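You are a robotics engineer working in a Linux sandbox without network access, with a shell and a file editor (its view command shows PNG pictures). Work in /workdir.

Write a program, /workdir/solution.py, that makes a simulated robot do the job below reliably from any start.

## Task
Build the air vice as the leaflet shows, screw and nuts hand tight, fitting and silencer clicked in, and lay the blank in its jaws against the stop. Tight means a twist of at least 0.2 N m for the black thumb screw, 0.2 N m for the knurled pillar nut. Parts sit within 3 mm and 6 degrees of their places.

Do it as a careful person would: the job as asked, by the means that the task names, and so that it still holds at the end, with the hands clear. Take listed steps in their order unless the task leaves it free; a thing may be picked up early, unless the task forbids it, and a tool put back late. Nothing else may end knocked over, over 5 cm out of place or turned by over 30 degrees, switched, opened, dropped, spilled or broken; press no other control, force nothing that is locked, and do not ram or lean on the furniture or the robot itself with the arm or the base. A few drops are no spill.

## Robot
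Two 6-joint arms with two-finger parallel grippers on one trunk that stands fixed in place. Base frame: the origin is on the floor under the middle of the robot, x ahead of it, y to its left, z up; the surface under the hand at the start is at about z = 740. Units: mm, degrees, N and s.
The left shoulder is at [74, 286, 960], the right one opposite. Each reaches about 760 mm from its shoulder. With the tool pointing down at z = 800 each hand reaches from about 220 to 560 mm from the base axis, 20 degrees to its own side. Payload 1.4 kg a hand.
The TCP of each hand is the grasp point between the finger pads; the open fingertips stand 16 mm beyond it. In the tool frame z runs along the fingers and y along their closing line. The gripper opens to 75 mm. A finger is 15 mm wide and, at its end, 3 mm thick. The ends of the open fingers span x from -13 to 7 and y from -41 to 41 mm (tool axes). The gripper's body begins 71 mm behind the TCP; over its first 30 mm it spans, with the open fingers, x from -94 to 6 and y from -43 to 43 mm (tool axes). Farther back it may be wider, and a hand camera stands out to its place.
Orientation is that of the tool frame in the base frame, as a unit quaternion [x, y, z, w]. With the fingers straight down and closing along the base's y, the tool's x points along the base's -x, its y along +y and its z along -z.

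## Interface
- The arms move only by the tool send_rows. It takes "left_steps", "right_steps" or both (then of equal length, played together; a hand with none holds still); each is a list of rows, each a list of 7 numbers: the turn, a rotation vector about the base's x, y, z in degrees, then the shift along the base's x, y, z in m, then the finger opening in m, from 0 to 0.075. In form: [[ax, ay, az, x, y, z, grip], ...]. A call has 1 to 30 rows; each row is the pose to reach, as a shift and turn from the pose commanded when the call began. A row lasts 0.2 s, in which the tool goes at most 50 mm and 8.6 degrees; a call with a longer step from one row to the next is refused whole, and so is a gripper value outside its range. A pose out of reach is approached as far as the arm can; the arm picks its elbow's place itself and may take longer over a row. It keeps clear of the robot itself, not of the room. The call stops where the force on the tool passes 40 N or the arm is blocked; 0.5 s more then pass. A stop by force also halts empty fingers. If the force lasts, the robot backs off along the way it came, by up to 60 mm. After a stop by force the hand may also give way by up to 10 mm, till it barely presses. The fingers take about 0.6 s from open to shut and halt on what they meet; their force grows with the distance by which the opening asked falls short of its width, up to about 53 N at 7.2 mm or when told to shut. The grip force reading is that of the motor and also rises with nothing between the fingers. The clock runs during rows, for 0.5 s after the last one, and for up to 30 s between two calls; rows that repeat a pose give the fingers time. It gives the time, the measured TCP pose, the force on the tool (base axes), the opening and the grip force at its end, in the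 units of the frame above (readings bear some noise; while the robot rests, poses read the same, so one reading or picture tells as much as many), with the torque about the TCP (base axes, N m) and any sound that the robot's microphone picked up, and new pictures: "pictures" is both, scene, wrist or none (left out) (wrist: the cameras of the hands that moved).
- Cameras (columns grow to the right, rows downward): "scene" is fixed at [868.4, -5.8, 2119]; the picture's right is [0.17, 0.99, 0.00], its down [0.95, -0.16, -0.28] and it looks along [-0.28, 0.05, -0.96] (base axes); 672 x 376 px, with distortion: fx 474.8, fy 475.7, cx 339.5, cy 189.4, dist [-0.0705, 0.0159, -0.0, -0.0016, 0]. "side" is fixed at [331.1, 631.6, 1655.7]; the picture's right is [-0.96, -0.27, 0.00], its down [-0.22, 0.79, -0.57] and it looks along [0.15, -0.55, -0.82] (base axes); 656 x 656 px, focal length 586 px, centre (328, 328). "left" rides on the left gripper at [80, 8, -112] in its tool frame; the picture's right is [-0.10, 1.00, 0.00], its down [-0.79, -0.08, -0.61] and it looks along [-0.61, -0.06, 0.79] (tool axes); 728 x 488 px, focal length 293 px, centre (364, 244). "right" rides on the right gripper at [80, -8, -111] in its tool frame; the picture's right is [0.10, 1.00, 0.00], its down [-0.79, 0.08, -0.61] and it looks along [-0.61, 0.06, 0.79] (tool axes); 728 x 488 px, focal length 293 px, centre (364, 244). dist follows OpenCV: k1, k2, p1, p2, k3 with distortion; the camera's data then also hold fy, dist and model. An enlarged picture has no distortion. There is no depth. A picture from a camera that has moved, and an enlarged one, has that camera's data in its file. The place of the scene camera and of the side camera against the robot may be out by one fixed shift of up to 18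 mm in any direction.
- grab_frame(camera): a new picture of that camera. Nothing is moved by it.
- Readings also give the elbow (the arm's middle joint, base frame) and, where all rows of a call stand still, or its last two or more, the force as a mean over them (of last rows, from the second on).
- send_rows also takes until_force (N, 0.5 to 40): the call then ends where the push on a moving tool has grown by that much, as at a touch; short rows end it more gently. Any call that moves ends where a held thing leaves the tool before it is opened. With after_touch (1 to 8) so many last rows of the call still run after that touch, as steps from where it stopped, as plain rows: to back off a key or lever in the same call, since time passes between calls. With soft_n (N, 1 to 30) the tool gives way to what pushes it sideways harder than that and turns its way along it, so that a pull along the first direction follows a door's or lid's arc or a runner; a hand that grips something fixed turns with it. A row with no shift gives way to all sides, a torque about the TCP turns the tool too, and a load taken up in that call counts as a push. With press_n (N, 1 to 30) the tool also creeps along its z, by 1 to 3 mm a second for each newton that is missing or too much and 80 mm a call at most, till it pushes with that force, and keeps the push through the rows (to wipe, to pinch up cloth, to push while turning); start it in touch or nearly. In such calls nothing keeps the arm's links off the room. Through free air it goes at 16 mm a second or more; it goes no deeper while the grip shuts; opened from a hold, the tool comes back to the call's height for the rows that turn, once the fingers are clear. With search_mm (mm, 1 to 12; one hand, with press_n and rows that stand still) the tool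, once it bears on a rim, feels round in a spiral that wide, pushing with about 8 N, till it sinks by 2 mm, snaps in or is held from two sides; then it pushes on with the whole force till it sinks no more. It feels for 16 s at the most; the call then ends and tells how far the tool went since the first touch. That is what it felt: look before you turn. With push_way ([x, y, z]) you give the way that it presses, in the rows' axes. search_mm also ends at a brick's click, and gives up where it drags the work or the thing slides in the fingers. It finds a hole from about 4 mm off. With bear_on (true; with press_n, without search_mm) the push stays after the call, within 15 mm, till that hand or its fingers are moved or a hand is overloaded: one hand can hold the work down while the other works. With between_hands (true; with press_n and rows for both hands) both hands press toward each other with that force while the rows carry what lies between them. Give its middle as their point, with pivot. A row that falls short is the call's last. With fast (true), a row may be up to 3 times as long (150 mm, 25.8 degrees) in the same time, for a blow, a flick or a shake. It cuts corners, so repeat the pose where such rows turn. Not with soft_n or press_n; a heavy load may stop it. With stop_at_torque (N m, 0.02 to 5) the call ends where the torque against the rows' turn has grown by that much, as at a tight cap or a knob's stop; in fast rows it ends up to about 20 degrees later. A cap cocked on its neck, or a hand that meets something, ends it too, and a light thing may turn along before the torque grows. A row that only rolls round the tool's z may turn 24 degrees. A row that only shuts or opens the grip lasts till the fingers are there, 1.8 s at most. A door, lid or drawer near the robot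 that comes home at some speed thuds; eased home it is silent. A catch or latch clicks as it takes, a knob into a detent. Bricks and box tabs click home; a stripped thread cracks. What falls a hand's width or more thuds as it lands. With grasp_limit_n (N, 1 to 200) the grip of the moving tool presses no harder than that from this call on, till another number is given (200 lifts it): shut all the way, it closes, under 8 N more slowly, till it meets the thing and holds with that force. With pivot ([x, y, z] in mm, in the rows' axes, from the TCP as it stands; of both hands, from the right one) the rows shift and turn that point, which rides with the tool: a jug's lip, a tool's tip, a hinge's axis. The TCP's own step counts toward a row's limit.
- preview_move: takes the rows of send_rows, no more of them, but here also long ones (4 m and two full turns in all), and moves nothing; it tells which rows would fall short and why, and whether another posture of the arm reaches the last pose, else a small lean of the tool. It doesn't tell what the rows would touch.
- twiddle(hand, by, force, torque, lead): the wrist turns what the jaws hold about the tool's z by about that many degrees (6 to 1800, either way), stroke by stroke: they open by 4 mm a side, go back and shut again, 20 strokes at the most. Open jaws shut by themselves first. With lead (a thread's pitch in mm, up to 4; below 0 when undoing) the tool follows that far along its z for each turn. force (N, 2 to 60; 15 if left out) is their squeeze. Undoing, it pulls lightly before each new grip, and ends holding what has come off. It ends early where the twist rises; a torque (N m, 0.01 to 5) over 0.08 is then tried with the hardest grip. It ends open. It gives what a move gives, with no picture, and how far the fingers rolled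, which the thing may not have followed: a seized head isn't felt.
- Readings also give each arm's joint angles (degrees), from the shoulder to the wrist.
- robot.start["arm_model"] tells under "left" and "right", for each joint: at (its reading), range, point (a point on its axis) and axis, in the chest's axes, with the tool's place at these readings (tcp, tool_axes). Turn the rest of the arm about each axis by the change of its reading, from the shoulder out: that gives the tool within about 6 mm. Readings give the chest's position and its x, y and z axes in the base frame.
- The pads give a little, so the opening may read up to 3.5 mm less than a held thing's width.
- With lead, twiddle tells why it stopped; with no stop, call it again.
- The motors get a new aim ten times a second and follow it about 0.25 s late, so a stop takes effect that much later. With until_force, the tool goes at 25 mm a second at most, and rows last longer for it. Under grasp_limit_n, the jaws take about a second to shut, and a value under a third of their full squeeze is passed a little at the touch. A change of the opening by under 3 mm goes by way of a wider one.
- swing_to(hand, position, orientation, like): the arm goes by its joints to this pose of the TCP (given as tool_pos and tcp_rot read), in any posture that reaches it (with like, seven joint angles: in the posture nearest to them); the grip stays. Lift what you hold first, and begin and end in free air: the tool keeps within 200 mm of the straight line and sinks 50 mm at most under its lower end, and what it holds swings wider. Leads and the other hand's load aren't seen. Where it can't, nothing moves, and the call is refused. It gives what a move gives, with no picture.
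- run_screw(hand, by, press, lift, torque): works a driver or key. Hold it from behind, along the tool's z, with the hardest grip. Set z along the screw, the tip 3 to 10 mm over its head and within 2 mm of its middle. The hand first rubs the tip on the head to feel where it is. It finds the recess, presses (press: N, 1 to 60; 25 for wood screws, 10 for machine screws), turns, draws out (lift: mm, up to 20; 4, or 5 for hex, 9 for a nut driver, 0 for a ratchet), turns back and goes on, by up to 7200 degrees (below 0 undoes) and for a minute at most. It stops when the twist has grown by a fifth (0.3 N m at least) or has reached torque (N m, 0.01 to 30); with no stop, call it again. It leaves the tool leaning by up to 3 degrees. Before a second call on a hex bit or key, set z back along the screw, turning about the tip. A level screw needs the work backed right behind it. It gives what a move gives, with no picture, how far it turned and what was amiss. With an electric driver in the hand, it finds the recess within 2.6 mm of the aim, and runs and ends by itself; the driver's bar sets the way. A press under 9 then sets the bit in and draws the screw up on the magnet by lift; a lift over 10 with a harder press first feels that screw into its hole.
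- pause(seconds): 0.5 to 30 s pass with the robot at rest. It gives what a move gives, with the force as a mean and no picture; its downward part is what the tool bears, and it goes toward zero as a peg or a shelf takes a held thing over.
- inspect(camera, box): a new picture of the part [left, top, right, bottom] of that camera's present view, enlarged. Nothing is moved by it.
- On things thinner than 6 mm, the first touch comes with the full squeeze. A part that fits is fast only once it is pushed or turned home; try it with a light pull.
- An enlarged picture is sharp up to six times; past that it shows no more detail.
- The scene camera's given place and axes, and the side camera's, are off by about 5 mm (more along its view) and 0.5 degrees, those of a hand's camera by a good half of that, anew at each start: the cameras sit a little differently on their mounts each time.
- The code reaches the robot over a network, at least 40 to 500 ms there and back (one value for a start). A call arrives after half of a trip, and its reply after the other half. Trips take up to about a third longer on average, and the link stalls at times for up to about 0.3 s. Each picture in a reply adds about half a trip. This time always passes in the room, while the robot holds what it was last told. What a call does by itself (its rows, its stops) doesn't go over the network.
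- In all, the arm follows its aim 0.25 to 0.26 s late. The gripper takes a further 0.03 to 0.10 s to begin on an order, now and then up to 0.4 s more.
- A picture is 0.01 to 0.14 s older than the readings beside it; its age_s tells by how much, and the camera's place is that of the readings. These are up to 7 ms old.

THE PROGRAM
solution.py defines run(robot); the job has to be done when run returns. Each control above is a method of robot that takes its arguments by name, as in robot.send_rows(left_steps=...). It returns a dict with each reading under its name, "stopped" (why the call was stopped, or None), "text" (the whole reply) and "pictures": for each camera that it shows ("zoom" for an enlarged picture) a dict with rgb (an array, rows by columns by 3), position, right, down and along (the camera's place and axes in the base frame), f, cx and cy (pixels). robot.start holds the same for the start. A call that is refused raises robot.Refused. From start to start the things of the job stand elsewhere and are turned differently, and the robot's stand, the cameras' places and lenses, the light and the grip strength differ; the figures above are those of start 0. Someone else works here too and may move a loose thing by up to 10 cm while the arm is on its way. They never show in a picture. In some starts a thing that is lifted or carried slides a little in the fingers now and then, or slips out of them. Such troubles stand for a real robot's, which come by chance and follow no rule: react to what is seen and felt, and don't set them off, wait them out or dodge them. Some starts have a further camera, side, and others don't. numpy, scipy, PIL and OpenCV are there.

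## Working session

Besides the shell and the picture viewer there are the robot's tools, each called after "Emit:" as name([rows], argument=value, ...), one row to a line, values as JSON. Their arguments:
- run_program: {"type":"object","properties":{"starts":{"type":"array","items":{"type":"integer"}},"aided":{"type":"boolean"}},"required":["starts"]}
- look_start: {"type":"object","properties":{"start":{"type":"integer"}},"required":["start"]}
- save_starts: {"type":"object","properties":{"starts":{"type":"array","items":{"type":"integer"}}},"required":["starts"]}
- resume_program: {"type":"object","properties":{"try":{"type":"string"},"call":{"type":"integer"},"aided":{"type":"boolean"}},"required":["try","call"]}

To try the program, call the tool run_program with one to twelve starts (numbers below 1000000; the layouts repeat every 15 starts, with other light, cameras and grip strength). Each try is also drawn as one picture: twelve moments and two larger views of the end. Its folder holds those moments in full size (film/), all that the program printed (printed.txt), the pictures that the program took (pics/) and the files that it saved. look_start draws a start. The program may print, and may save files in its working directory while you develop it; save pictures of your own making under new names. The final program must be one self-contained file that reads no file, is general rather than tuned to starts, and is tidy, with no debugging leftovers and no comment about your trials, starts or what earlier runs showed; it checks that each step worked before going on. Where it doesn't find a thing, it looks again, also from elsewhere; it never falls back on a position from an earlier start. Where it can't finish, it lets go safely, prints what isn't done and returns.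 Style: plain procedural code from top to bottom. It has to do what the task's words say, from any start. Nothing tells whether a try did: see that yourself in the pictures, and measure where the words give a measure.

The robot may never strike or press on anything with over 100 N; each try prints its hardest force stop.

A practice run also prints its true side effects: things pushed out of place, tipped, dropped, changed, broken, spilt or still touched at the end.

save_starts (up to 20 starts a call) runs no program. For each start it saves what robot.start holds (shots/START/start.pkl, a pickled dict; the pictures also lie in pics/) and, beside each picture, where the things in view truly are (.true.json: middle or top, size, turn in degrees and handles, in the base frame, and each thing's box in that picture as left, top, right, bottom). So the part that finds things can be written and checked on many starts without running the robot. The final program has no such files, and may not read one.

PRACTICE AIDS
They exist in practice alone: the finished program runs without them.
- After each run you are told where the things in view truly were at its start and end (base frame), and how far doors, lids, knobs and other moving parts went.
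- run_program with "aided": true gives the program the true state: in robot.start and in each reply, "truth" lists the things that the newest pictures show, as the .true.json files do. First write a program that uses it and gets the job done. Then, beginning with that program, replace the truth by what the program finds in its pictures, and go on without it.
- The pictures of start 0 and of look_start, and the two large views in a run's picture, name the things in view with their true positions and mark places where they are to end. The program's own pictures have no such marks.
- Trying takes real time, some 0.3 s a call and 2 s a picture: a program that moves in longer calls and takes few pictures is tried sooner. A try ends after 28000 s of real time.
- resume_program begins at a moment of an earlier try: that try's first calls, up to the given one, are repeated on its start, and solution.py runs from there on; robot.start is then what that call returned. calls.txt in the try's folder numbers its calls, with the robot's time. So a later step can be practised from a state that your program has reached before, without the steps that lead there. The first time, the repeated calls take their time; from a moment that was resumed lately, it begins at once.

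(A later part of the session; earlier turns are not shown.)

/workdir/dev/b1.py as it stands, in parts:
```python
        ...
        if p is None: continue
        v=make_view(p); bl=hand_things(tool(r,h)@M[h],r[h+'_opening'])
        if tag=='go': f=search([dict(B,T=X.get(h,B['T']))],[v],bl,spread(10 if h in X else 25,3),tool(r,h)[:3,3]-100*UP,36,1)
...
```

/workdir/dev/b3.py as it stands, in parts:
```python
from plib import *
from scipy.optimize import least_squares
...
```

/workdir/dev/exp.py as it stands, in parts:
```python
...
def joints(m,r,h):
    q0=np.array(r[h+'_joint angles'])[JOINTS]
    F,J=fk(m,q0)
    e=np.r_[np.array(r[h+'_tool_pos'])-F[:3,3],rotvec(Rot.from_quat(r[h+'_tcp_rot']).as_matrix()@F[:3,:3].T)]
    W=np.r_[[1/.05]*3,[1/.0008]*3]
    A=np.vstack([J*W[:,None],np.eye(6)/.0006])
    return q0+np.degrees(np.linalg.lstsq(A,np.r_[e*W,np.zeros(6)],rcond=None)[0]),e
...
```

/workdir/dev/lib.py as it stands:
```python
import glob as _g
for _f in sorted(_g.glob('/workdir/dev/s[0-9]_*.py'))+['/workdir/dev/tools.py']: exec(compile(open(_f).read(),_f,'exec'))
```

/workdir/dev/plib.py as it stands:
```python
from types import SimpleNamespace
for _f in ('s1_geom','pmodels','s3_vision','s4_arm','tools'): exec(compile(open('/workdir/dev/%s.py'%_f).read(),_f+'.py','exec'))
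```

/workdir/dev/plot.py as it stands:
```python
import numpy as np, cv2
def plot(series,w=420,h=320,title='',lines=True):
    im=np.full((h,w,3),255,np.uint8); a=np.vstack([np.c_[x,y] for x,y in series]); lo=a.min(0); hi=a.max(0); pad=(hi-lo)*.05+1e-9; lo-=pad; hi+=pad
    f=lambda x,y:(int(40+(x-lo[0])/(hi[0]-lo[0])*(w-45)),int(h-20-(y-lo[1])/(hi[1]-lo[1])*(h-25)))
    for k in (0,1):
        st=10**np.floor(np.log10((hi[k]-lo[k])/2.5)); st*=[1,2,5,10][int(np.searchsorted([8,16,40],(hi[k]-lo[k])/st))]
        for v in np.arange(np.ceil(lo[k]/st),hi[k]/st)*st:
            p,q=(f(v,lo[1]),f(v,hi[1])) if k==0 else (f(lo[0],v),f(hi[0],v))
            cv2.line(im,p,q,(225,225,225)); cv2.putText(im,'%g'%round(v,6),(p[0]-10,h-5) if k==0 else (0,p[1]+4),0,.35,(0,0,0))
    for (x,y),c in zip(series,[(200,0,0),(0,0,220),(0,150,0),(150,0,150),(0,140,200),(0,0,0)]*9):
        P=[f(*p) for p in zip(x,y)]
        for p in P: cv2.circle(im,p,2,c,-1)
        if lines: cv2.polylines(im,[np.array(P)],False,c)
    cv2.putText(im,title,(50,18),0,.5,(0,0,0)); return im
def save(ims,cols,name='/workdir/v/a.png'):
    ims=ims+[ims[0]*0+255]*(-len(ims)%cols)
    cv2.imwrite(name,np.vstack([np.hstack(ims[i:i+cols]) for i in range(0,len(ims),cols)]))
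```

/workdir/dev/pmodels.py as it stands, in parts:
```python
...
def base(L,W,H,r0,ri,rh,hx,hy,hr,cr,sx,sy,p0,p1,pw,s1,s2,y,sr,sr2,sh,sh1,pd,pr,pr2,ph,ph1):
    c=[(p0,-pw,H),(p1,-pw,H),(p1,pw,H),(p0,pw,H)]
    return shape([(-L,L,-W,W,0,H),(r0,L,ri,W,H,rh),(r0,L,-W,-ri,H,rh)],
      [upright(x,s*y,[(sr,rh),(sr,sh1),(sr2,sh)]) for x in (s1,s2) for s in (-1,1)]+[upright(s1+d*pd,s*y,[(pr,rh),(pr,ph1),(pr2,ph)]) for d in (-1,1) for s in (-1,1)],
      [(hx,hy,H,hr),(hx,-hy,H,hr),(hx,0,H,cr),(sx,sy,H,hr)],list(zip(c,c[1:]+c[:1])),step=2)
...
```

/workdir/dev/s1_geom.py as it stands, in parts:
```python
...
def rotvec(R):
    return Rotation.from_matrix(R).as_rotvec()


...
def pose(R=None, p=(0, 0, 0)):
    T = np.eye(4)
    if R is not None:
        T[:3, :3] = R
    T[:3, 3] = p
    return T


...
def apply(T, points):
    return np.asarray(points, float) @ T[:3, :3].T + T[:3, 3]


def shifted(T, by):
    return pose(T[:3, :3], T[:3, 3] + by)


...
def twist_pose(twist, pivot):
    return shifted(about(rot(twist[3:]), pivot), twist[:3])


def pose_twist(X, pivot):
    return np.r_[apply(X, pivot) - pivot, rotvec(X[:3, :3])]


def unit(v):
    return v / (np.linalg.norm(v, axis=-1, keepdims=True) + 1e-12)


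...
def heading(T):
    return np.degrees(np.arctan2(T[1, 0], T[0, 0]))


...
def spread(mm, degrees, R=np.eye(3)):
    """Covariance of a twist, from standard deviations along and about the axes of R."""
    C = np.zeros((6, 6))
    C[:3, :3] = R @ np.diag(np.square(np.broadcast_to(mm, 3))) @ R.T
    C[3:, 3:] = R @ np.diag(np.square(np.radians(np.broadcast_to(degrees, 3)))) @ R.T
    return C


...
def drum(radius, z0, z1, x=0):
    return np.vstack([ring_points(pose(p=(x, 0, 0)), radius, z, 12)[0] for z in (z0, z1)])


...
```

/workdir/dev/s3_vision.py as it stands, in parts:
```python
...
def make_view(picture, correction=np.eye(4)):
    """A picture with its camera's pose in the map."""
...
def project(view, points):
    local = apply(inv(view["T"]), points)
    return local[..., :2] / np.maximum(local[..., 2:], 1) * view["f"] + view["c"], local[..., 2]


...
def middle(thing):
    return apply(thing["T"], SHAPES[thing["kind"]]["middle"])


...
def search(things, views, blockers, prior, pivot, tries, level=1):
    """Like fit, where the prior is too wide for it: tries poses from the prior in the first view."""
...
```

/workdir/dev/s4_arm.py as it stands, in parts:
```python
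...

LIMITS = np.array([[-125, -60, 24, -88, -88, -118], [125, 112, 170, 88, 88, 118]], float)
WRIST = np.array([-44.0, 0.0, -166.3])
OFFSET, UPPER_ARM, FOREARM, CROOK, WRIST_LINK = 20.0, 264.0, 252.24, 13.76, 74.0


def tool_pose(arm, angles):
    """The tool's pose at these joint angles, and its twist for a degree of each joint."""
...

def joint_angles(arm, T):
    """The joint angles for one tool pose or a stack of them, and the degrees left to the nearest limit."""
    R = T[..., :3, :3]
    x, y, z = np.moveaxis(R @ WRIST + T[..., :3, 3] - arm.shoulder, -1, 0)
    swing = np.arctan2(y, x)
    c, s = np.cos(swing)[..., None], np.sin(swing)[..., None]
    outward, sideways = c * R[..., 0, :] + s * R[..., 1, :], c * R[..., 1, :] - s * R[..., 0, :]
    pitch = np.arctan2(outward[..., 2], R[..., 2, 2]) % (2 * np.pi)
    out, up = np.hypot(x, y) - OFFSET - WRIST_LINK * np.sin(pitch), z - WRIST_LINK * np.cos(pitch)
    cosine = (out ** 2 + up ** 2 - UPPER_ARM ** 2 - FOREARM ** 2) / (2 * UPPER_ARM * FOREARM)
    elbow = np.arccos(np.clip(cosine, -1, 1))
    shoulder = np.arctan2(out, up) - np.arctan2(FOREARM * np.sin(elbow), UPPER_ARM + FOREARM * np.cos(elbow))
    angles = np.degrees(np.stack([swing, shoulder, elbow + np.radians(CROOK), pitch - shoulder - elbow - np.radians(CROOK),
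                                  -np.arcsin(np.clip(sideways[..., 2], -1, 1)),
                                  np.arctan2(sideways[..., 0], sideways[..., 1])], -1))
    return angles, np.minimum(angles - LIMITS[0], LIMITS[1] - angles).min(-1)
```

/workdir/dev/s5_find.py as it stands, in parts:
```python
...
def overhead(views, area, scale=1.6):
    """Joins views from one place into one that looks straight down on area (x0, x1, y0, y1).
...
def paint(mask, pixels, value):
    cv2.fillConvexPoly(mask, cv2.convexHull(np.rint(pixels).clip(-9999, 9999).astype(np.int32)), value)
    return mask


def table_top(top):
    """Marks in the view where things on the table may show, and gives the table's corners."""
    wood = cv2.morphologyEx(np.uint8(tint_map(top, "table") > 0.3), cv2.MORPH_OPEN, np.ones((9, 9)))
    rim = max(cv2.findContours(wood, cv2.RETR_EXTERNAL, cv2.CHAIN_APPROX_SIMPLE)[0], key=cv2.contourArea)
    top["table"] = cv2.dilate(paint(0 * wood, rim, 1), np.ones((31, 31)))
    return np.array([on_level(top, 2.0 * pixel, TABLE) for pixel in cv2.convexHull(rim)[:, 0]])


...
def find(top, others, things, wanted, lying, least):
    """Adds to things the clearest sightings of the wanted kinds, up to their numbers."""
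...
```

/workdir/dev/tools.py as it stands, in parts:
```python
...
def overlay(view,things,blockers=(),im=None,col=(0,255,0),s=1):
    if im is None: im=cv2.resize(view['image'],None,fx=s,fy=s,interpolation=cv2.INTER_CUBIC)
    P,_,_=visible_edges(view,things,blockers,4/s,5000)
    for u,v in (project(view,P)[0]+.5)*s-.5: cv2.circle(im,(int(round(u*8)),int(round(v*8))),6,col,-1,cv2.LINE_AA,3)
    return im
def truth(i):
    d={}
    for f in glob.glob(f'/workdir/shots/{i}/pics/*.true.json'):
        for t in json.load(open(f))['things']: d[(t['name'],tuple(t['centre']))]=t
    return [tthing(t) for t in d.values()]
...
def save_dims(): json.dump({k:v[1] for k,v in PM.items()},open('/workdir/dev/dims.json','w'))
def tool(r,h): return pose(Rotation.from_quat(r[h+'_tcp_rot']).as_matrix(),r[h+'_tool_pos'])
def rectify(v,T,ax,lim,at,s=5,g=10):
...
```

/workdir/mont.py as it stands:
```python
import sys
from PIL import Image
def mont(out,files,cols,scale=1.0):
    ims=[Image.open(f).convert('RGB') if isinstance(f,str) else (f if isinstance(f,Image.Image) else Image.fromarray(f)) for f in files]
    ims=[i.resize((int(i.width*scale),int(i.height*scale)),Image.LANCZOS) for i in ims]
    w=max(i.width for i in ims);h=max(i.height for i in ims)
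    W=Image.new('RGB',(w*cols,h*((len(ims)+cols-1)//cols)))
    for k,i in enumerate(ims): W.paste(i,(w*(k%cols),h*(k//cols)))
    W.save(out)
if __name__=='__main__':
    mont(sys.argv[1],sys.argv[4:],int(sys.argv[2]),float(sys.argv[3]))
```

```bash
cd /workdir/dev && cat ../runs/007_start0/solution.py; sed 's/from plib/from lib/' b3.py | sed '/^from plot/,$d' > b4.py; python b4.py | cut -c1-220
```

```text
import numpy as np, time, os, sys, pickle
sys.path.insert(0,'/workdir/dev')
from kin import *
def proj(p,X):
    d=np.asarray(X,float)-p['position']; z=d@p['along']; x=d@p['right']/z; y=d@p['down']/z
    k=p.get('dist',[0,0]); r=x*x+y*y; s=1+k[0]*r+k[1]*r*r
    return np.stack([p['cx']+p['f']*x*s,p['cy']+p['f']*y*s],-1)
def run(robot):
    for h,s in (('left',1),('right',-1)):
        try: robot.swing_to(hand=h,position=[90,s*520,980],orientation=list(Rot.from_matrix(rz(s*80)@DOWN).as_quat()))
        except robot.Refused as e: print(h,e)
    D={}
    G=np.array([[x,y,750] for x in range(200,830,20) for y in range(-700,700,20)])
    for cam,(w,h) in (('scene',(168,94)),('side',(164,164))):
        if cam not in robot.start['pictures']: continue
        p=robot.grab_frame(camera=cam)['pictures'][cam]; H,W=p['rgb'].shape[:2]
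        D[cam]=[p]; uv=proj(p,G); uv=uv[(uv>0).all(1)&(uv<[W,H]).all(1)]
        lo=uv.min(0);hi=uv.max(0)
        for y in np.linspace(lo[1],hi[1]-h,int(np.ceil((hi[1]-lo[1])/h*1.03))):
            u=uv[(uv[:,1]>=y)&(uv[:,1]<=y+h),0]
            for x in np.linspace(u.min(),u.max()-w,int(np.ceil(np.ptp(u)/w*1.03))):
                x=min(max(x,0),W-w)
                D[cam].append(robot.inspect(camera=cam,box=[int(x),int(y),int(x)+w,int(y)+h])['pictures']['zoom'])
    pickle.dump(D,open('D.pkl','wb'))
2 left 0 [0.52 0.47 0.43 0.1  0.12 0.11] off [-0.22  0.49 -0.14  2.49 -0.66  1.85] sag [ 0. -0. -0.] gain 
2 left 1 [0.49 0.39 0.33 0.09 0.12 0.11] off [-0.26 -0.73 -0.55  2.81 -0.82  1.9 ] sag [0.47 0.38 0.39] gain 
2 left 2 [0.41 0.4  0.29 0.08 0.11 0.1 ] off [-0.25  1.16 -1.26  2.05 -0.79  1.88] sag [-0.18  1.16  0.87] gain [-0.21  0.75  0.35  0.81 -1.12  0.08]
   go q-qc [-0.01 -0.28  0.32 -0.11  0.13  0.09] [0.3  1.32 0.76 0.55 0.76 0.73] qt-q [0.19 0.14 0.23 0.19 0.13 0.14] qt-qc [0.49 1.36 0.75 0.57 0.85 0.82]
   dither q-qc [0.03 0.04 0.15 0.06 0.09 0.04] [0.06 0.23 0.37 0.25 0.12 0.11] qt-q [0.07 0.19 0.35 0.25 0.11 0.11] qt-qc [0.1  0.29 0.66 0.41 0.2  0.15]
2 right 0 [0.7  0.55 0.35 0.14 0.17 0.08] off [-0.05  0.69  0.9  -1.13  1.03  1.49] sag [ 0. -0. -0.] gain 
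2 right 1 [0.56 0.5  0.35 0.11 0.19 0.07] off [-0.03  0.46 -0.48 -0.76  1.11  1.32] sag [0.2  0.89 0.44] gain 
2 right 2 [0.54 0.48 0.33 0.08 0.18 0.08] off [-0.04  1.14 -0.74 -0.74  1.31  1.44] sag [-0.28  1.24  0.64] gain [ 0.04  1.13  0.45  0.34 -1.15  0.1 ]
   go q-qc [-0.05 -0.12  0.29  0.09 -0.05  0.06] [0.26 1.19 0.84 0.81 0.8  0.76] qt-q [0.15 0.24 0.37 0.33 0.19 0.14] qt-qc [0.39 1.3  0.9  0.98 0.93 0.85]
   dither q-qc [-0.    0.13  0.15 -0.06  0.08  0.05] [0.07 0.19 0.23 0.15 0.15 0.13] qt-q [0.11 0.23 0.39 0.29 0.17 0.1 ] qt-qc [0.12 0.31 0.38 0.26 0.23 0.13]
9 left 0 [0.37 0.47 0.25 0.1  0.11 0.14] off [ 0.62  1.17 -0.23 -2.32  1.11 -2.92] sag [-0.  0. -0.] gain 
9 left 1 [0.38 0.44 0.22 0.1  0.11 0.14] off [ 0.61  0.4  -0.11 -2.17  1.06 -2.92] sag [ 0.3   0.01 -0.04] gain 
9 left 2 [0.35 0.41 0.22 0.09 0.11 0.12] off [ 0.61 -1.5   1.5  -1.66  1.07 -2.94] sag [ 1.49 -1.28 -0.39] gain [ 0.09 -1.84 -0.65 -1.04 -0.53 -0.07]
   go q-qc [ 0.01 -0.07  0.34  0.    0.12  0.12] [0.33 1.52 1.12 0.88 0.8  0.64] qt-q [0.18 0.15 0.27 0.22 0.14 0.11] qt-qc [0.49 1.58 1.14 0.94 0.89 0.71]
   dither q-qc [ 0.04  0.13  0.28 -0.09  0.07  0.03] [0.09 0.23 0.33 0.2  0.2  0.16] qt-q [0.09 0.16 0.29 0.23 0.21 0.11] qt-qc [0.12 0.3  0.5  0.35 0.28 0.17]
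9 right 0 [0.51 0.63 0.3  0.05 0.05 0.13] off [ 0.2   0.35 -0.19 -1.45 -0.12  4.1 ] sag [-0. -0. -0.] gain 
9 right 1 [0.5  0.64 0.22 0.06 0.06 0.13] off [ 0.21  0.6  -1.63 -1.6  -0.14  4.08] sag [-0.11  1.09  0.25] gain 
9 right 2 [0.46 0.53 0.13 0.05 0.06 0.09] off [ 0.18  0.86 -1.13 -1.12  0.3   4.1 ] sag [0.4  0.45 0.68] gain [-0.76  0.03  0.36  0.08 -2.55  0.28]
   go q-qc [-0.05  0.25 -0.14  0.13 -0.06 -0.09] [0.39 1.43 0.89 1.01 0.7  0.74] qt-q [0.18 0.33 0.58 0.34 0.15 0.13] qt-qc [0.56 1.66 0.95 0.87 0.83 0.84]
   dither q-qc [ 0.02  0.1   0.39 -0.16  0.01 -0.  ] [0.07 0.27 0.57 0.31 0.13 0.1 ] qt-q [0.07 0.14 0.29 0.21 0.09 0.08] qt-qc [0.14 0.26 0.56 0.35 0.19 0.13]
```

```bash
cd /workdir/dev && python -c "
from lib import *
for i in range(15):
  o=[]
  for t in truth(i):
    m=middle(t); d=min(np.hypot(m[0]-60,m[1]-y) for y in (300,-300))
    if d>665 or t['tilt']>3: o.append('%s d%.0f (%.0f,%.0f) yaw%.0f t%d'%(t['kind'],d,m[0],m[1],heading(t['T']),t['tilt']))
  print(i,'; '.join(o))
import pickle
s=pickle.load(open('../shots/0/start.pkl','rb')); print(s['arm_model']['left'])
"
```

```text
0 keeper d692 (719,88) yaw-103 t0; blank d714 (737,-74) yaw75 t0
1 soft d668 (728,303) yaw24 t0; cylinder d669 (722,-206) yaw112 t0
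2 
3 keeper d728 (748,539) yaw-7 t0
4 keeper d718 (775,366) yaw-97 t0; guard d734 (753,59) yaw-149 t0
5 keeper d693 (752,331) yaw133 t0
6 dowel d695 (693,-14) yaw126 t0; blank d731 (782,-186) yaw-99 t0
7 guard d677 (668,3) yaw-123 t0
8 keeper d687 (723,120) yaw-11 t0; blank d694 (749,-219) yaw6 t0; nut d503 (467,-5) yaw-75 t48
9 
10 cylinder d682 (718,-120) yaw179 t0
11 nut d229 (267,-201) yaw90 t180
12 keeper d714 (746,103) yaw-14 t0; guard d710 (753,-144) yaw176 t0
13 guard d738 (751,41) yaw44 t0; blank d702 (751,-179) yaw121 t0
14 
{'at': [43.61, 15.37, 0.0, 91.09, 73.22, 89.5, 43.01], 'range': [[-148.0, 173.0], [-88.0, 118.0], [0.0, 0.0], [2.0, 175.0], [-88.0, 88.0], [2.0, 178.0], [-118.0, 118.0]], 'point': [[60.0, 300.0, -40.9], [74.5, 286.2, 0.0], [74.5, 286.2, 0.0], [125.1, 237.9, 254.6], [307.6, 64.2, 242.7], [336.5, 36.6, 168.9], [307.8, 63.5, 133.4]], 'axis': [[0.0, 0.0, -1.0], [0.6897, 0.7241, 0.0], [0.0, 0.0, 0.0], [0.6897, 0.7241, 0.0], [0.6897, 0.7241, 0.0], [0.7241, -0.6897, 0.0057], [0.0019, 0.0103, 0.9999]], 'slides': [False, False, False, False, False, False, False], 'tcp': [263.6, 62.6, 2.5], 'tool_axes': [[-0.9999, 0.0105, 0.0018], [0.0105, 0.9999, -0.0103], [-0.0019, -0.0103, -0.9999]]}
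```

```bash
cd /workdir/dev && python - <<'E'
s=open('s4_arm.py').read()
a=s.index('def joint_angles')
s=s[:a]+'''def joint_angles(arm, T):
    """The joint angles for one tool pose or a stack of them, and by how much (mm) the arm is too short."""
    R = T[..., :3, :3]
    x, y, z = np.moveaxis(R @ WRIST + T[..., :3, 3] - arm.shoulder, -1, 0)
    swing = np.arctan2(y, x)
    c, s = np.cos(swing)[..., None], np.sin(swing)[..., None]
    outward, sideways = c * R[..., 0, :] + s * R[..., 1, :], c * R[..., 1, :] - s * R[..., 0, :]
    pitch = np.arctan2(outward[..., 2], R[..., 2, 2]) % (2 * np.pi)
    out, up = np.hypot(x, y) - OFFSET - WRIST_LINK * np.sin(pitch), z - WRIST_LINK * np.cos(pitch)
    span = np.clip(np.hypot(out, up), 20, SPAN)
    elbow = np.arccos((span ** 2 - UPPER_ARM ** 2 - FOREARM ** 2) / (2 * UPPER_ARM * FOREARM))
    shoulder = np.arctan2(out, up) - np.arctan2(FOREARM * np.sin(elbow), UPPER_ARM + FOREARM * np.cos(elbow))
    elbow = elbow + np.radians(CROOK)
    angles = [swing, shoulder, elbow, pitch - shoulder - elbow, -np.arcsin(np.clip(sideways[..., 2], -1, 1)),
              np.arctan2(sideways[..., 0], sideways[..., 1])]
    return np.degrees(np.stack(angles, -1)), np.hypot(out, up) - SPAN


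def make_arm(name, side):
    """An arm. Its error, which the hand camera measures, is a shift, six joint offsets and a sag."""
    return SimpleNamespace(
        name=name, side=side, shoulder=np.array([60.0, 300 * side, 960]), camera=None, local=np.eye(4),
        error=np.r_[np.zeros(9), 0.3], doubt=np.diag(np.square([18, 18, 3, 0.8, 0.8, 0.8, 2.2, 1.8, 2.8, 0.3])),
        angles=None, sent=None, grip=OPEN, opening=OPEN, held=None, load=np.zeros(6), parked=False,
        bias=np.array([0, -0.2, -0.2, 0.05, 0, 0]), friction=FRICTION.copy())


def sag(angles):
    """How much the arm's weight bends each joint, relatively."""
    upper, fore, wrist = np.moveaxis(np.sin(np.radians(np.cumsum(angles[..., 1:4], -1) - (0, CROOK, 0))), -1, 0)
    return np.stack([0 * upper, upper + 0.6 * fore + 0.2 * wrist, 1.5 * fore + 0.45 * wrist, wrist, 0 * upper, 0 * upper], -1)


def hand(arm, angles=None):
    """Where the tool truly is at these joint readings, or at the present ones."""
    angles = arm.angles if angles is None else angles
    return arm.local @ shifted(tool_pose(arm, angles + arm.error[3:9] + arm.error[9] * sag(angles))[0], arm.error[:3])


def readings_for(arm, T):
    """The joint readings that put the tool at a pose or a stack of them, and the room left to the arm's limits."""
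    T = pose(p=-arm.error[:3]) @ inv(arm.local) @ T
    angles, short = joint_angles(arm, T)
    angles = angles - arm.error[3:9]
    angles = angles - arm.error[9] * sag(angles)
    room = np.minimum(np.minimum(angles - LIMITS[0], LIMITS[1] - angles).min(-1), -short)
    return np.clip(angles, *LIMITS), room
'''
s=s.replace("LIMITS = np.array([[-125, -60, 24, -88, -88, -118], [125, 112, 170, 88, 88, 118]], float)",
"""LIMITS = np.array([[-125, -60, 20, -85, -80, -115], [125, 112, 165, 85, 80, 115]], float)
FRICTION = np.array([0.45, 1.4, 1.05, 0.95, 0.7, 0.56])  # degrees by which each joint trails its command
STIFFNESS = np.array([80, 80, 80, 10, 10, 10]) * 1000 * np.radians(1) ** 2  # N mm per square degree""")
s=s.replace("13.76, 74.0\n","13.76, 74.0\nSPAN, OPEN = 514.0, 75.0\n")
open('s4_arm.py','w').write(s)
E
cat > s6_move.py <<'E'


# ---------------------------------------------------------------- keeping clear

CELL, MAP_CORNER, MAP_SIZE = 2.0, np.array([-100.0, -1000.0]), (600, 1000)
PAD = np.array([0.0, 0.0, 10.0])


def cells(points):
    index = np.rint((points[..., :2] - MAP_CORNER) / CELL).astype(np.int32)
    return index[..., 0].clip(0, MAP_SIZE[0] - 1), index[..., 1].clip(0, MAP_SIZE[1] - 1)


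def footprint(points):
    return paint(np.zeros(MAP_SIZE, np.uint8), np.transpose(cells(points))[:, ::-1], 1)


def height_map(world, without=None):
    """The height of what stands at each place: things, the robot's own beam, and whatever is beside the table."""
    heights = np.full(MAP_SIZE, TABLE, np.float32)
    x, y = (MAP_CORNER[i] + CELL * np.arange(MAP_SIZE[i]) for i in (0, 1))
    low, high = world.table.min(0), world.table.max(0)
    heights[np.ix_(x > low[0] + 60, (y < low[1] - 35) | (y > high[1] + 35))] = 1300
    heights[np.ix_(x < 170, np.abs(y) < 410)] = 925
    for thing in world.things:
        model = SHAPES[thing["kind"]]
        for piece, planes in zip(model["pieces"], model["planes"] @ inv(thing["T"])) if thing is not without else ():
            rows, columns = cells(apply(thing["T"], piece))
            window = np.s_[rows.min():rows.max() + 1, columns.min():columns.max() + 1]
            mask = paint(np.zeros(heights[window].shape, np.uint8), np.c_[columns - columns.min(), rows - rows.min()], 1)
            top = apply(thing["T"], piece)[:, 2].max()
            for a, b, c, d in planes[planes[:, 2] > 0.3]:
                top = np.minimum(top, -(a * x[window[0], None] + b * y[window[1]] + d) / c)
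            heights[window] = np.maximum(heights[window], top * mask)
    return heights


def widened(heights, margin):
    size = 2 * int(margin / CELL) + 1
    return cv2.dilate(heights, cv2.getStructuringElement(cv2.MORPH_ELLIPSE if size < 15 else cv2.MORPH_RECT, (size, size)))


def hand_points(narrow, wide):
    """Points of the hand (tool frame) that must stay clear while its opening is between the two."""
    points = []
    for z, x0, thickness in ((16, -6, 2.7), (8, -12, 4), (0, -18, 5.2), (-11, -27, 7), (-22, -37, 12), (-33, -47, 17),
                             (-44, -66, 22), (-54, -97, 29)):
        across = np.linspace(narrow / 2 + 1, wide / 2 + thickness, int((wide - narrow + 2 * thickness) / 20) + 2)
        points += itertools.product(np.linspace(x0, 6.5, int((6 - x0) / 11) + 2), np.r_[across, -across], [z])
    points += itertools.product((-99, -65, -30, 9), (-47, -16, 16, 47), [-62])
    ball = unit(np.array(list(itertools.product((-1, 0, 1), repeat=3)), float))
    return np.vstack([points, (87, 0, -118) + ball * (17, 25, 17), drum(38, -240, -150, -44)[::2]])


def lift_needed(heights, poses, points):
    """How far each pose must be raised for the points to be above the heights."""
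    placed = np.float32(points) @ np.float32(poses[..., :3, :3]).swapaxes(-1, -2) + np.float32(poses[..., None, :3, 3])
    return (heights[cells(placed)] - placed[..., 2]).max(-1)


# ---------------------------------------------------------------- moving

class Trouble(Exception):
    """A step did not work out."""


def take(world, reply):
    """Notes the readings of a reply."""
    for arm in world.arms:
        angles = np.delete(reply[arm.name + "_joint angles"], 2) - (0, 0, 0, 0, 90, 0)
        angles = angles * (-arm.side, 1, 1, 1, -arm.side, -arm.side)
        T, J = tool_pose(arm, angles)
        arm.angles = angles + np.linalg.pinv(J[:3]) @ (reply[arm.name + "_tool_pos"] - T[:3, 3])
        arm.opening = reply[arm.name + "_opening"]
    world.reply = reply
    return reply


def strain(arm, angles, wrench):
    """How far each joint's command must lead for the tool to exert a force (N) and torque (N mm)."""
    return tool_pose(arm, angles)[1].T @ wrench / STIFFNESS


def drive(world, arm, commands, grips=None, **options):
    """Sends joint commands, a row each."""
    grips = np.broadcast_to(arm.grip if grips is None else grips, len(commands))
    for first in range(0, len(commands), 30):
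        poses = [tool_pose(arm, angles)[0] for angles in commands[first:first + 30]]
        rows = [np.r_[np.degrees(rotvec(T[:3, :3] @ arm.sent[:3, :3].T)), (T - arm.sent)[:3, 3] / 1000, grip / 1000].tolist()
                for T, grip in zip(poses, np.clip(grips[first:], 0, OPEN))]
        reply = take(world, world.robot.send_rows(**{arm.name + "_steps": rows}, fast=True, **options))
        arm.sent, arm.grip, arm.parked = poses[-1], rows[-1][6] * 1000, False
        if reply["stopped"]:
            arm.sent = tool_pose(arm, arm.angles)[0]
            break
    return reply


def at_rest(arm, angles):
    """The command that holds the arm at these readings with no joint straining against its friction."""
    return angles + arm.bias + strain(arm, angles, arm.load)


def along(arm, path):
    """The commands that take the arm through these readings, each joint led by its friction."""
    steps = np.diff(np.vstack([arm.angles, path]), axis=0)
    leads = np.clip(steps * len(path) / 0.1, -1, 1) * arm.friction
    return [at_rest(arm, angles) + lead for angles, lead in zip(path, leads)]


def straight(arm, goal, step):
    """Readings on the straight way from where the tool is to goal, about step mm apart."""
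    start = hand(arm)
    twist = pose_twist(goal @ inv(start), start[:3, 3])
    count = int(max(np.linalg.norm(twist[:3]), 150 * np.linalg.norm(twist[3:])) / step) + 1
    return readings_for(arm, np.array([twist_pose(twist * (i + 1) / count, start[:3, 3]) @ start for i in range(count)]))[0]


def follow(world, arm, path, grip=None):
    """Goes through the readings and comes to rest at the last; learns from how far off it ends."""
    way = np.sign(path[-1] - np.vstack([arm.angles, path])[-2]) * (np.ptp(np.vstack([arm.angles, path]), axis=0) > 0.1)
    commands = along(arm, path)
    reply = drive(world, arm, commands + [commands[-1], at_rest(arm, path[-1])], grip)
    miss = np.clip(path[-1] - arm.angles, -2, 2)
    if not reply["stopped"]:
        arm.bias = arm.bias + 0.4 * miss * np.abs(way)
        arm.friction = np.clip(arm.friction + 0.15 * miss * way, 0.5 * FRICTION, 1.7 * FRICTION)
    return reply


def glide(world, arm, goal, step=10.0, grip=None):
    return follow(world, arm, straight(arm, goal, step), grip)


def park(world, arm):
    """Takes the arm out of the way, beside its shoulder."""
    if not arm.parked:
        travel(world, arm, pose(rz(80 * arm.side) @ DOWN, (90, 540 * arm.side, 980)))
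        arm.parked = True


def travel(world, arm, goal, grip=None):
    """Takes the tool up, across over everything, and down to goal."""
    start = hand(arm)
    arm.local = np.eye(4)
    points = hand_points(min(arm.opening, grip or OPEN), max(arm.opening, grip or 0))
    if arm.held:
        points = np.vstack([points, apply(arm.held["in_hand"], SHAPES[arm.held["kind"]]["corners"])])
    heights = widened(height_map(world), 24) + 25
    ends = np.array([start, goal])
    for _ in range(5):
        first, last = readings_for(arm, ends)[0]
        share = 0.5 - 0.5 * np.cos(np.linspace(0, np.pi, int((np.abs(last - first) / (5, 5, 7, 9, 9, 12)).max()) + 3))
        across = first + np.outer(share, last - first)
        lifts = lift_needed(heights, np.array([hand(arm, angles) for angles in across]), points).clip(0, 120)
        if lifts.max() < 2:
            break
        ends[:, 2, 3] += [(lifts * np.minimum(2 - 2 * share, 1)).max(), (lifts * np.minimum(2 * share, 1)).max()]
    rise, fall = ends[:, 2, 3] - (start[2, 3], goal[2, 3])
    up = [shifted(start, UP * z) for z in (4, 10, 20, 35, *range(55, 500, 25)) if z < rise - 5]
    down = [shifted(goal, UP * z) for z in (0, 4, 12, 25, *range(45, 500, 25)) if z < fall][::-1]
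    path = [readings_for(arm, T)[0] for T in up] + list(across) + [readings_for(arm, T)[0] for T in down]
    if follow(world, arm, np.array(path), grip)["stopped"]:
        raise Trouble("the arm was stopped on its way")
E
cat > s7_look.py <<'E'


# ---------------------------------------------------------------- looking

def hand_shapes(arm):
    T = hand(arm)
    return [dict(kind="finger", T=T @ pose(p=(0, arm.opening / 2, 0)), grown=1.0),
            dict(kind="thumb", T=T @ pose(p=(0, -arm.opening / 2, 0)), grown=1.0), dict(kind="palm", T=T)]


def solids(world, *without):
    """Everything that can hide something else."""
    found = list(world.things)
    for arm in world.arms:
        found += hand_shapes(arm) if not arm.parked else []
        if arm.held:
            arm.held["T"] = hand(arm) @ arm.held["in_hand"]
            found.append(arm.held)
    return [solid for solid in found if not any(solid is other for other in without)]


def pixels_in(picture, view, points):
    """Where points show in a camera's whole picture, distortion and all."""
    offsets = project(view, points)[0] - view["c"]
    k1, k2 = picture["dist"][:2] if picture.get("dist") is not None else (0, 0)
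    r2 = np.minimum(np.square(offsets / view["f"]).sum(1, keepdims=True), 1.5)
    return view["c"] + offsets * (1 + k1 * r2 + k2 * r2 ** 2)


def enlarged(world, camera, size, centre, zoom):
    half = size / zoom / 2
    centre = np.clip(centre, half, size - half)
    box = np.rint(np.r_[centre - half, centre + half]).astype(int).tolist()
    return world.robot.inspect(camera=camera, box=box)["pictures"]["zoom"]


def camera_view(world, camera, T, points=None, most=6.0):
    """A new view from a camera at pose T, enlarged to the points if there are any."""
    if points is None:
        picture = world.robot.grab_frame(camera=camera)["pictures"][camera]
    else:
        picture = world.robot.start["pictures"][camera]
        whole = dict(make_view(picture), T=T)
        at = pixels_in(picture, whole, points).clip(0, whole["size"])
        zoom = np.clip((whole["size"] / (np.ptp(at, axis=0) + 1)).min(), 1.2, most)
        picture = enlarged(world, camera, whole["size"], (at.min(0) + at.max(0)) / 2, zoom)
    return dict(make_view(picture), T=T)


def hand_view(world, arm, points=None):
    return camera_view(world, arm.name, hand(arm) @ arm.camera, points, 3.5)


def around(thing, margin):
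    """The corners of a box around a thing."""
    corners = apply(thing["T"], SHAPES[thing["kind"]]["corners"])
    return np.array(list(itertools.product(*zip(corners.min(0) - margin, corners.max(0) + margin))))


def mount_camera(world, arm):
    """Finds how the hand camera sits on the hand, from how it sees the open fingers."""
    view = make_view(world.robot.start["pictures"][arm.name], inv(tool_pose(arm, arm.angles)[0]))
    fingers = [dict(kind=kind, T=pose(p=(0, side * OPEN / 2, 0))) for kind, side in (("finger", 1), ("thumb", -1))]
    result = search(fingers, [view], [], spread(3, 0.3), view["T"][:3, 3], 12, 0)
    arm.camera = inv(result["X"]) @ view["T"] if result["support"] > 0.5 else view["T"]


def vice(world):
    return [world.base] + [thing for thing in world.things if thing.get("home")]


def take_bearings(world, arm, views):
    """Corrects the arm's error, and the views, by where they show the vice. Tells whether they do."""
    arm.local, before = np.eye(4), hand(arm)
    T, J = hand(arm), tool_pose(arm, arm.angles)[1]
    H = np.c_[np.eye(6, 3), J, J @ sag(arm.angles)]
    noise = spread(0.7, 0.15) + 0.15 ** 2 * np.outer(J[:, 0], J[:, 0])
    prior = H @ arm.doubt @ H.T + 4 * noise
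    for view in views:
        view["T"] = T @ arm.camera
    tries = 48 if np.trace(prior[3:, 3:]) > np.radians(1.5) ** 2 else 4
    result = search(vice(world), views, solids(world, *vice(world)), prior, T[:3, 3], tries)
    seen = result["support"] > 0.5 and result["count"] > 60
    if seen:
        twist = pose_twist(inv(result["X"]), T[:3, 3])
        gain = arm.doubt @ H.T @ np.linalg.inv(H @ arm.doubt @ H.T + noise + np.linalg.pinv(result["known"]))
        arm.error = arm.error + gain @ twist
        arm.doubt = 1.03 * (arm.doubt - gain @ H @ arm.doubt)
    arm.local = (inv(result["X"]) @ T if seen else before) @ inv(hand(arm))
    for view in views:
        view["T"] = hand(arm) @ arm.camera
    trace("bearings", arm.name, result["support"], result["count"], pose_twist(inv(result["X"]), T[:3, 3]) * DEG, arm.error)
    return seen


def use(world, arm):
    for other in world.arms:
        if other is not arm:
            park(world, other)


def calibrate(world, arm):
    """Measures the arm's error by looking at the base from the postures that tell most about it."""
    use(world, arm)
    centre = middle(world.base)
    bearing = np.degrees(np.arctan2(*(centre - arm.shoulder)[1::-1]))
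    poses = []
    for turn, tilt, distance, aside in itertools.product(range(-90, 91, 30), (-30, -10, 10, 35), (260, 340, 420), (-0.4, 0, 0.4)):
        R = rz(bearing + turn) @ ry(-tilt) @ DOWN
        for point in ((aside, 0, 1), (0, aside, 1)):
            poses.append(pose(R, centre - R @ apply(arm.camera, distance * unit(np.array(point)))))
    poses = np.array(poses)
    angles, room = readings_for(arm, poses)
    good = (room > 8) & (lift_needed(widened(height_map(world), 40), poses, hand_points(OPEN, OPEN)) < -40)
    choices = [(T, np.c_[np.eye(6, 3), tool_pose(arm, a)[1], np.zeros(6)]) for T, a in zip(poses[good], angles[good])]
    seen = 0
    for _ in range(10):
        gains = [np.linalg.det(H @ arm.doubt @ H.T + spread(1, 0.2)) for _, H in choices]
        near = [np.linalg.norm(T[:3, 3] - centre) for T, _ in choices]
        travel(world, arm, choices.pop(np.argmax(gains / np.power(near, 2)) if seen else np.argmin(near))[0])
        seen += take_bearings(world, arm, [hand_view(world, arm, around(world.base, 10 if seen > 2 else 50))])
        if seen == 5:
            return
    raise Trouble("the %s hand's camera does not find the base" % arm.name)


def overview(world, camera, area, zoom):
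    """A view from above on area (x0, x1, y0, y1), joined from enlarged pictures of a fixed camera."""
    picture = world.robot.grab_frame(camera=camera)["pictures"][camera]
    whole = make_view(picture)
    whole["T"] = world.cameras.setdefault(camera, whole["T"])
    spots = np.array(list(itertools.product(np.arange(*area[:2], 15), np.arange(*area[2:], 15), [TABLE + 10])))
    at = pixels_in(picture, whole, spots)
    at, tile, views = at[(at > 0).all(1) & (at < whole["size"]).all(1)], whole["size"] / zoom * 0.94, [whole]
    for v in np.arange(at[:, 1].min(initial=9999), at[:, 1].max(initial=0), tile[1]):
        row = at[np.abs(at[:, 1] - v - tile[1] / 2) <= tile[1] / 2 + 1, 0]
        for u in np.arange(row.min(), row.max() + 0.1, tile[0]):
            views.append(dict(make_view(enlarged(world, camera, whole["size"], (u, v) + tile / 2, zoom)), T=whole["T"]))
    top = overhead(views, area)
    table_top(top)
    return top


def find_parts(world, top):
    """Adds the loose parts that the view from above shows and that aren't known yet."""
    find(top, [], world.things, {kind: n for kind, n in KINDS.items() if kind not in ROUND}, False, 0.95)
    find(top, [], world.things, {kind: n for kind, n in KINDS.items() if kind in ROUND}, False, 1.1)
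    find(top, [], world.things, dict(KINDS, spacer=0), True, 0.7)


def survey(world):
    """Finds the table and the things on it with the scene camera."""
    whole = make_view(world.robot.grab_frame(camera="scene")["pictures"]["scene"])
    world.table = table_top(overhead([whole], (100, 1100, -950, 950), 1.0))
    low, high = world.table.min(0), world.table.max(0)
    world.area = (low[0] - 25, low[0] + 540, max(low[1], -760), min(high[1], 760))
    top = overview(world, "scene", world.area, 4)
    find(top, [], world.things, dict(base=1), False, 0.6)
    if not world.things:
        raise Trouble("the base is not to be seen")
    world.base = base = world.things[0]
    base["T"] = fit([base], [top], [], spread(20, (0.01, 0.01, 1)), middle(base), 4)["X"] @ base["T"]
    top["T"], world.cameras["scene"] = (shifted(T, UP * (TABLE - base["T"][2, 3])) for T in (top["T"], world.cameras["scene"]))
    base.update(T=pose(rz(heading(base["T"])), (*base["T"][:2, 3], TABLE)), doubt=0)
    find(top, [], world.things, dict(leaflet=1, rack=1), False, 0.5)
    find_parts(world, top)
    trace_view("survey", top, world.things)


def wake(robot):
    """Clears the arms from the table, finds the things on it and calibrates the arms."""
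    world = SimpleNamespace(robot=robot, arms=[make_arm("left", 1), make_arm("right", -1)], things=[], cameras={})
    take(world, robot.start)
    for arm in world.arms:
        mount_camera(world, arm)
    for arm in world.arms:
        arm.sent, arm.parked = pose(rz(80 * arm.side) @ DOWN, (90, 520 * arm.side, 980)), True
        take(world, robot.swing_to(hand=arm.name, position=arm.sent[:3, 3].tolist(),
                                   orientation=Rotation.from_matrix(arm.sent[:3, :3]).as_quat().tolist()))
    survey(world)
    left, right = world.arms
    calibrate(world, right)
    left.error[:3], left.doubt[:3, :3] = right.error[:3], right.doubt[:3, :3] + np.eye(3) * 9
    calibrate(world, left)
    return world
E
cat >> tools.py <<'E'
# ---- development tracing (not in the final program)
import time,os,copy
DEG=np.array([1,1,1,57.3,57.3,57.3]); _L={'n':0,'t':0,'pic':0,'t0':time.time()}
def trace(*a):
    with open('log.txt','a') as f: print('[%d %.0fs %.0fr]'%(_L['n'],_L['t'],time.time()-_L['t0']),*[('%.2f'%x if isinstance(x,(float,np.floating)) else x) for x in a],file=f)
def trace_view(name,view,things,blockers=()):
    os.makedirs('o',exist_ok=True); _L['pic']+=1
    cv2.imwrite('o/%04d_%d_%s.jpg'%(_L['n'],_L['pic'],name),(overlay(view,things,blockers) if things else view['image'])[...,::-1])
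class Spy:
    def __init__(s,robot): s.r=robot; s.start=robot.start; s.Refused=robot.Refused; s.truth=None
    def __getattr__(s,k):
        def f(**kw):
            r=getattr(s.r,k)(**kw); _L['n']+=1; _L['t']=r.get('time_s',_L['t'])
            if r.get('truth'): s.truth=r['truth']
            if r.get('stopped'): trace('STOPPED',r['stopped'])
            for l in r.get('text','').split('\n'):
                if 'sound' in l or 'heard' in l or 'short' in l or 'note' in l.lower(): trace('TEXT',l[:300])
            return r
        return f
def checkpoint(world,name):
    r=world.robot; world.robot=None; pickle.dump((world,dict(_L),r.start),open(f'ck_{name}.pkl','wb')); world.robot=r; trace('CHECKPOINT',name,'call',_L['n'])
def restore(robot,path):
    world,L,start=pickle.load(open(path,'rb')); _L.update(n=L['n'],t=L['t']); world.robot=robot; robot.start=start; return world
E
cat > ../solution.py <<'E'
import sys
sys.path.insert(0,'/workdir/dev')
from lib import *
def run(robot):
    world=wake(Spy(robot)); checkpoint(world,'wake')
    rng=np.random.default_rng(0); arm=world.arms[0]
    for k in range(5):
        G=pose(rz(rng.uniform(-30,30))@ry(-rng.uniform(20,40))@DOWN,middle(world.base)+(rng.uniform(-40,40),rng.uniform(0,100),70))
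        travel(world,arm,shifted(G,UP*20)); trace('travel',pose_twist(hand(arm)@inv(shifted(G,UP*20)),G[:3,3])*DEG)
        for i in range(5):
            glide(world,arm,G,5); trace('glide',pose_twist(hand(arm)@inv(G),G[:3,3])*DEG,arm.angles-readings_for(arm,G)[0])
        trace(arm.bias,arm.friction)
    print(world.reply['text'])
E
sed -i '1i import os\nos.environ["OMP_NUM_THREADS"]="1"; os.environ["OPENBLAS_NUM_THREADS"]="1"' lib.py; python -c "from lib import *; print(len(hand_points(20,40)))"
```

```text
423
```

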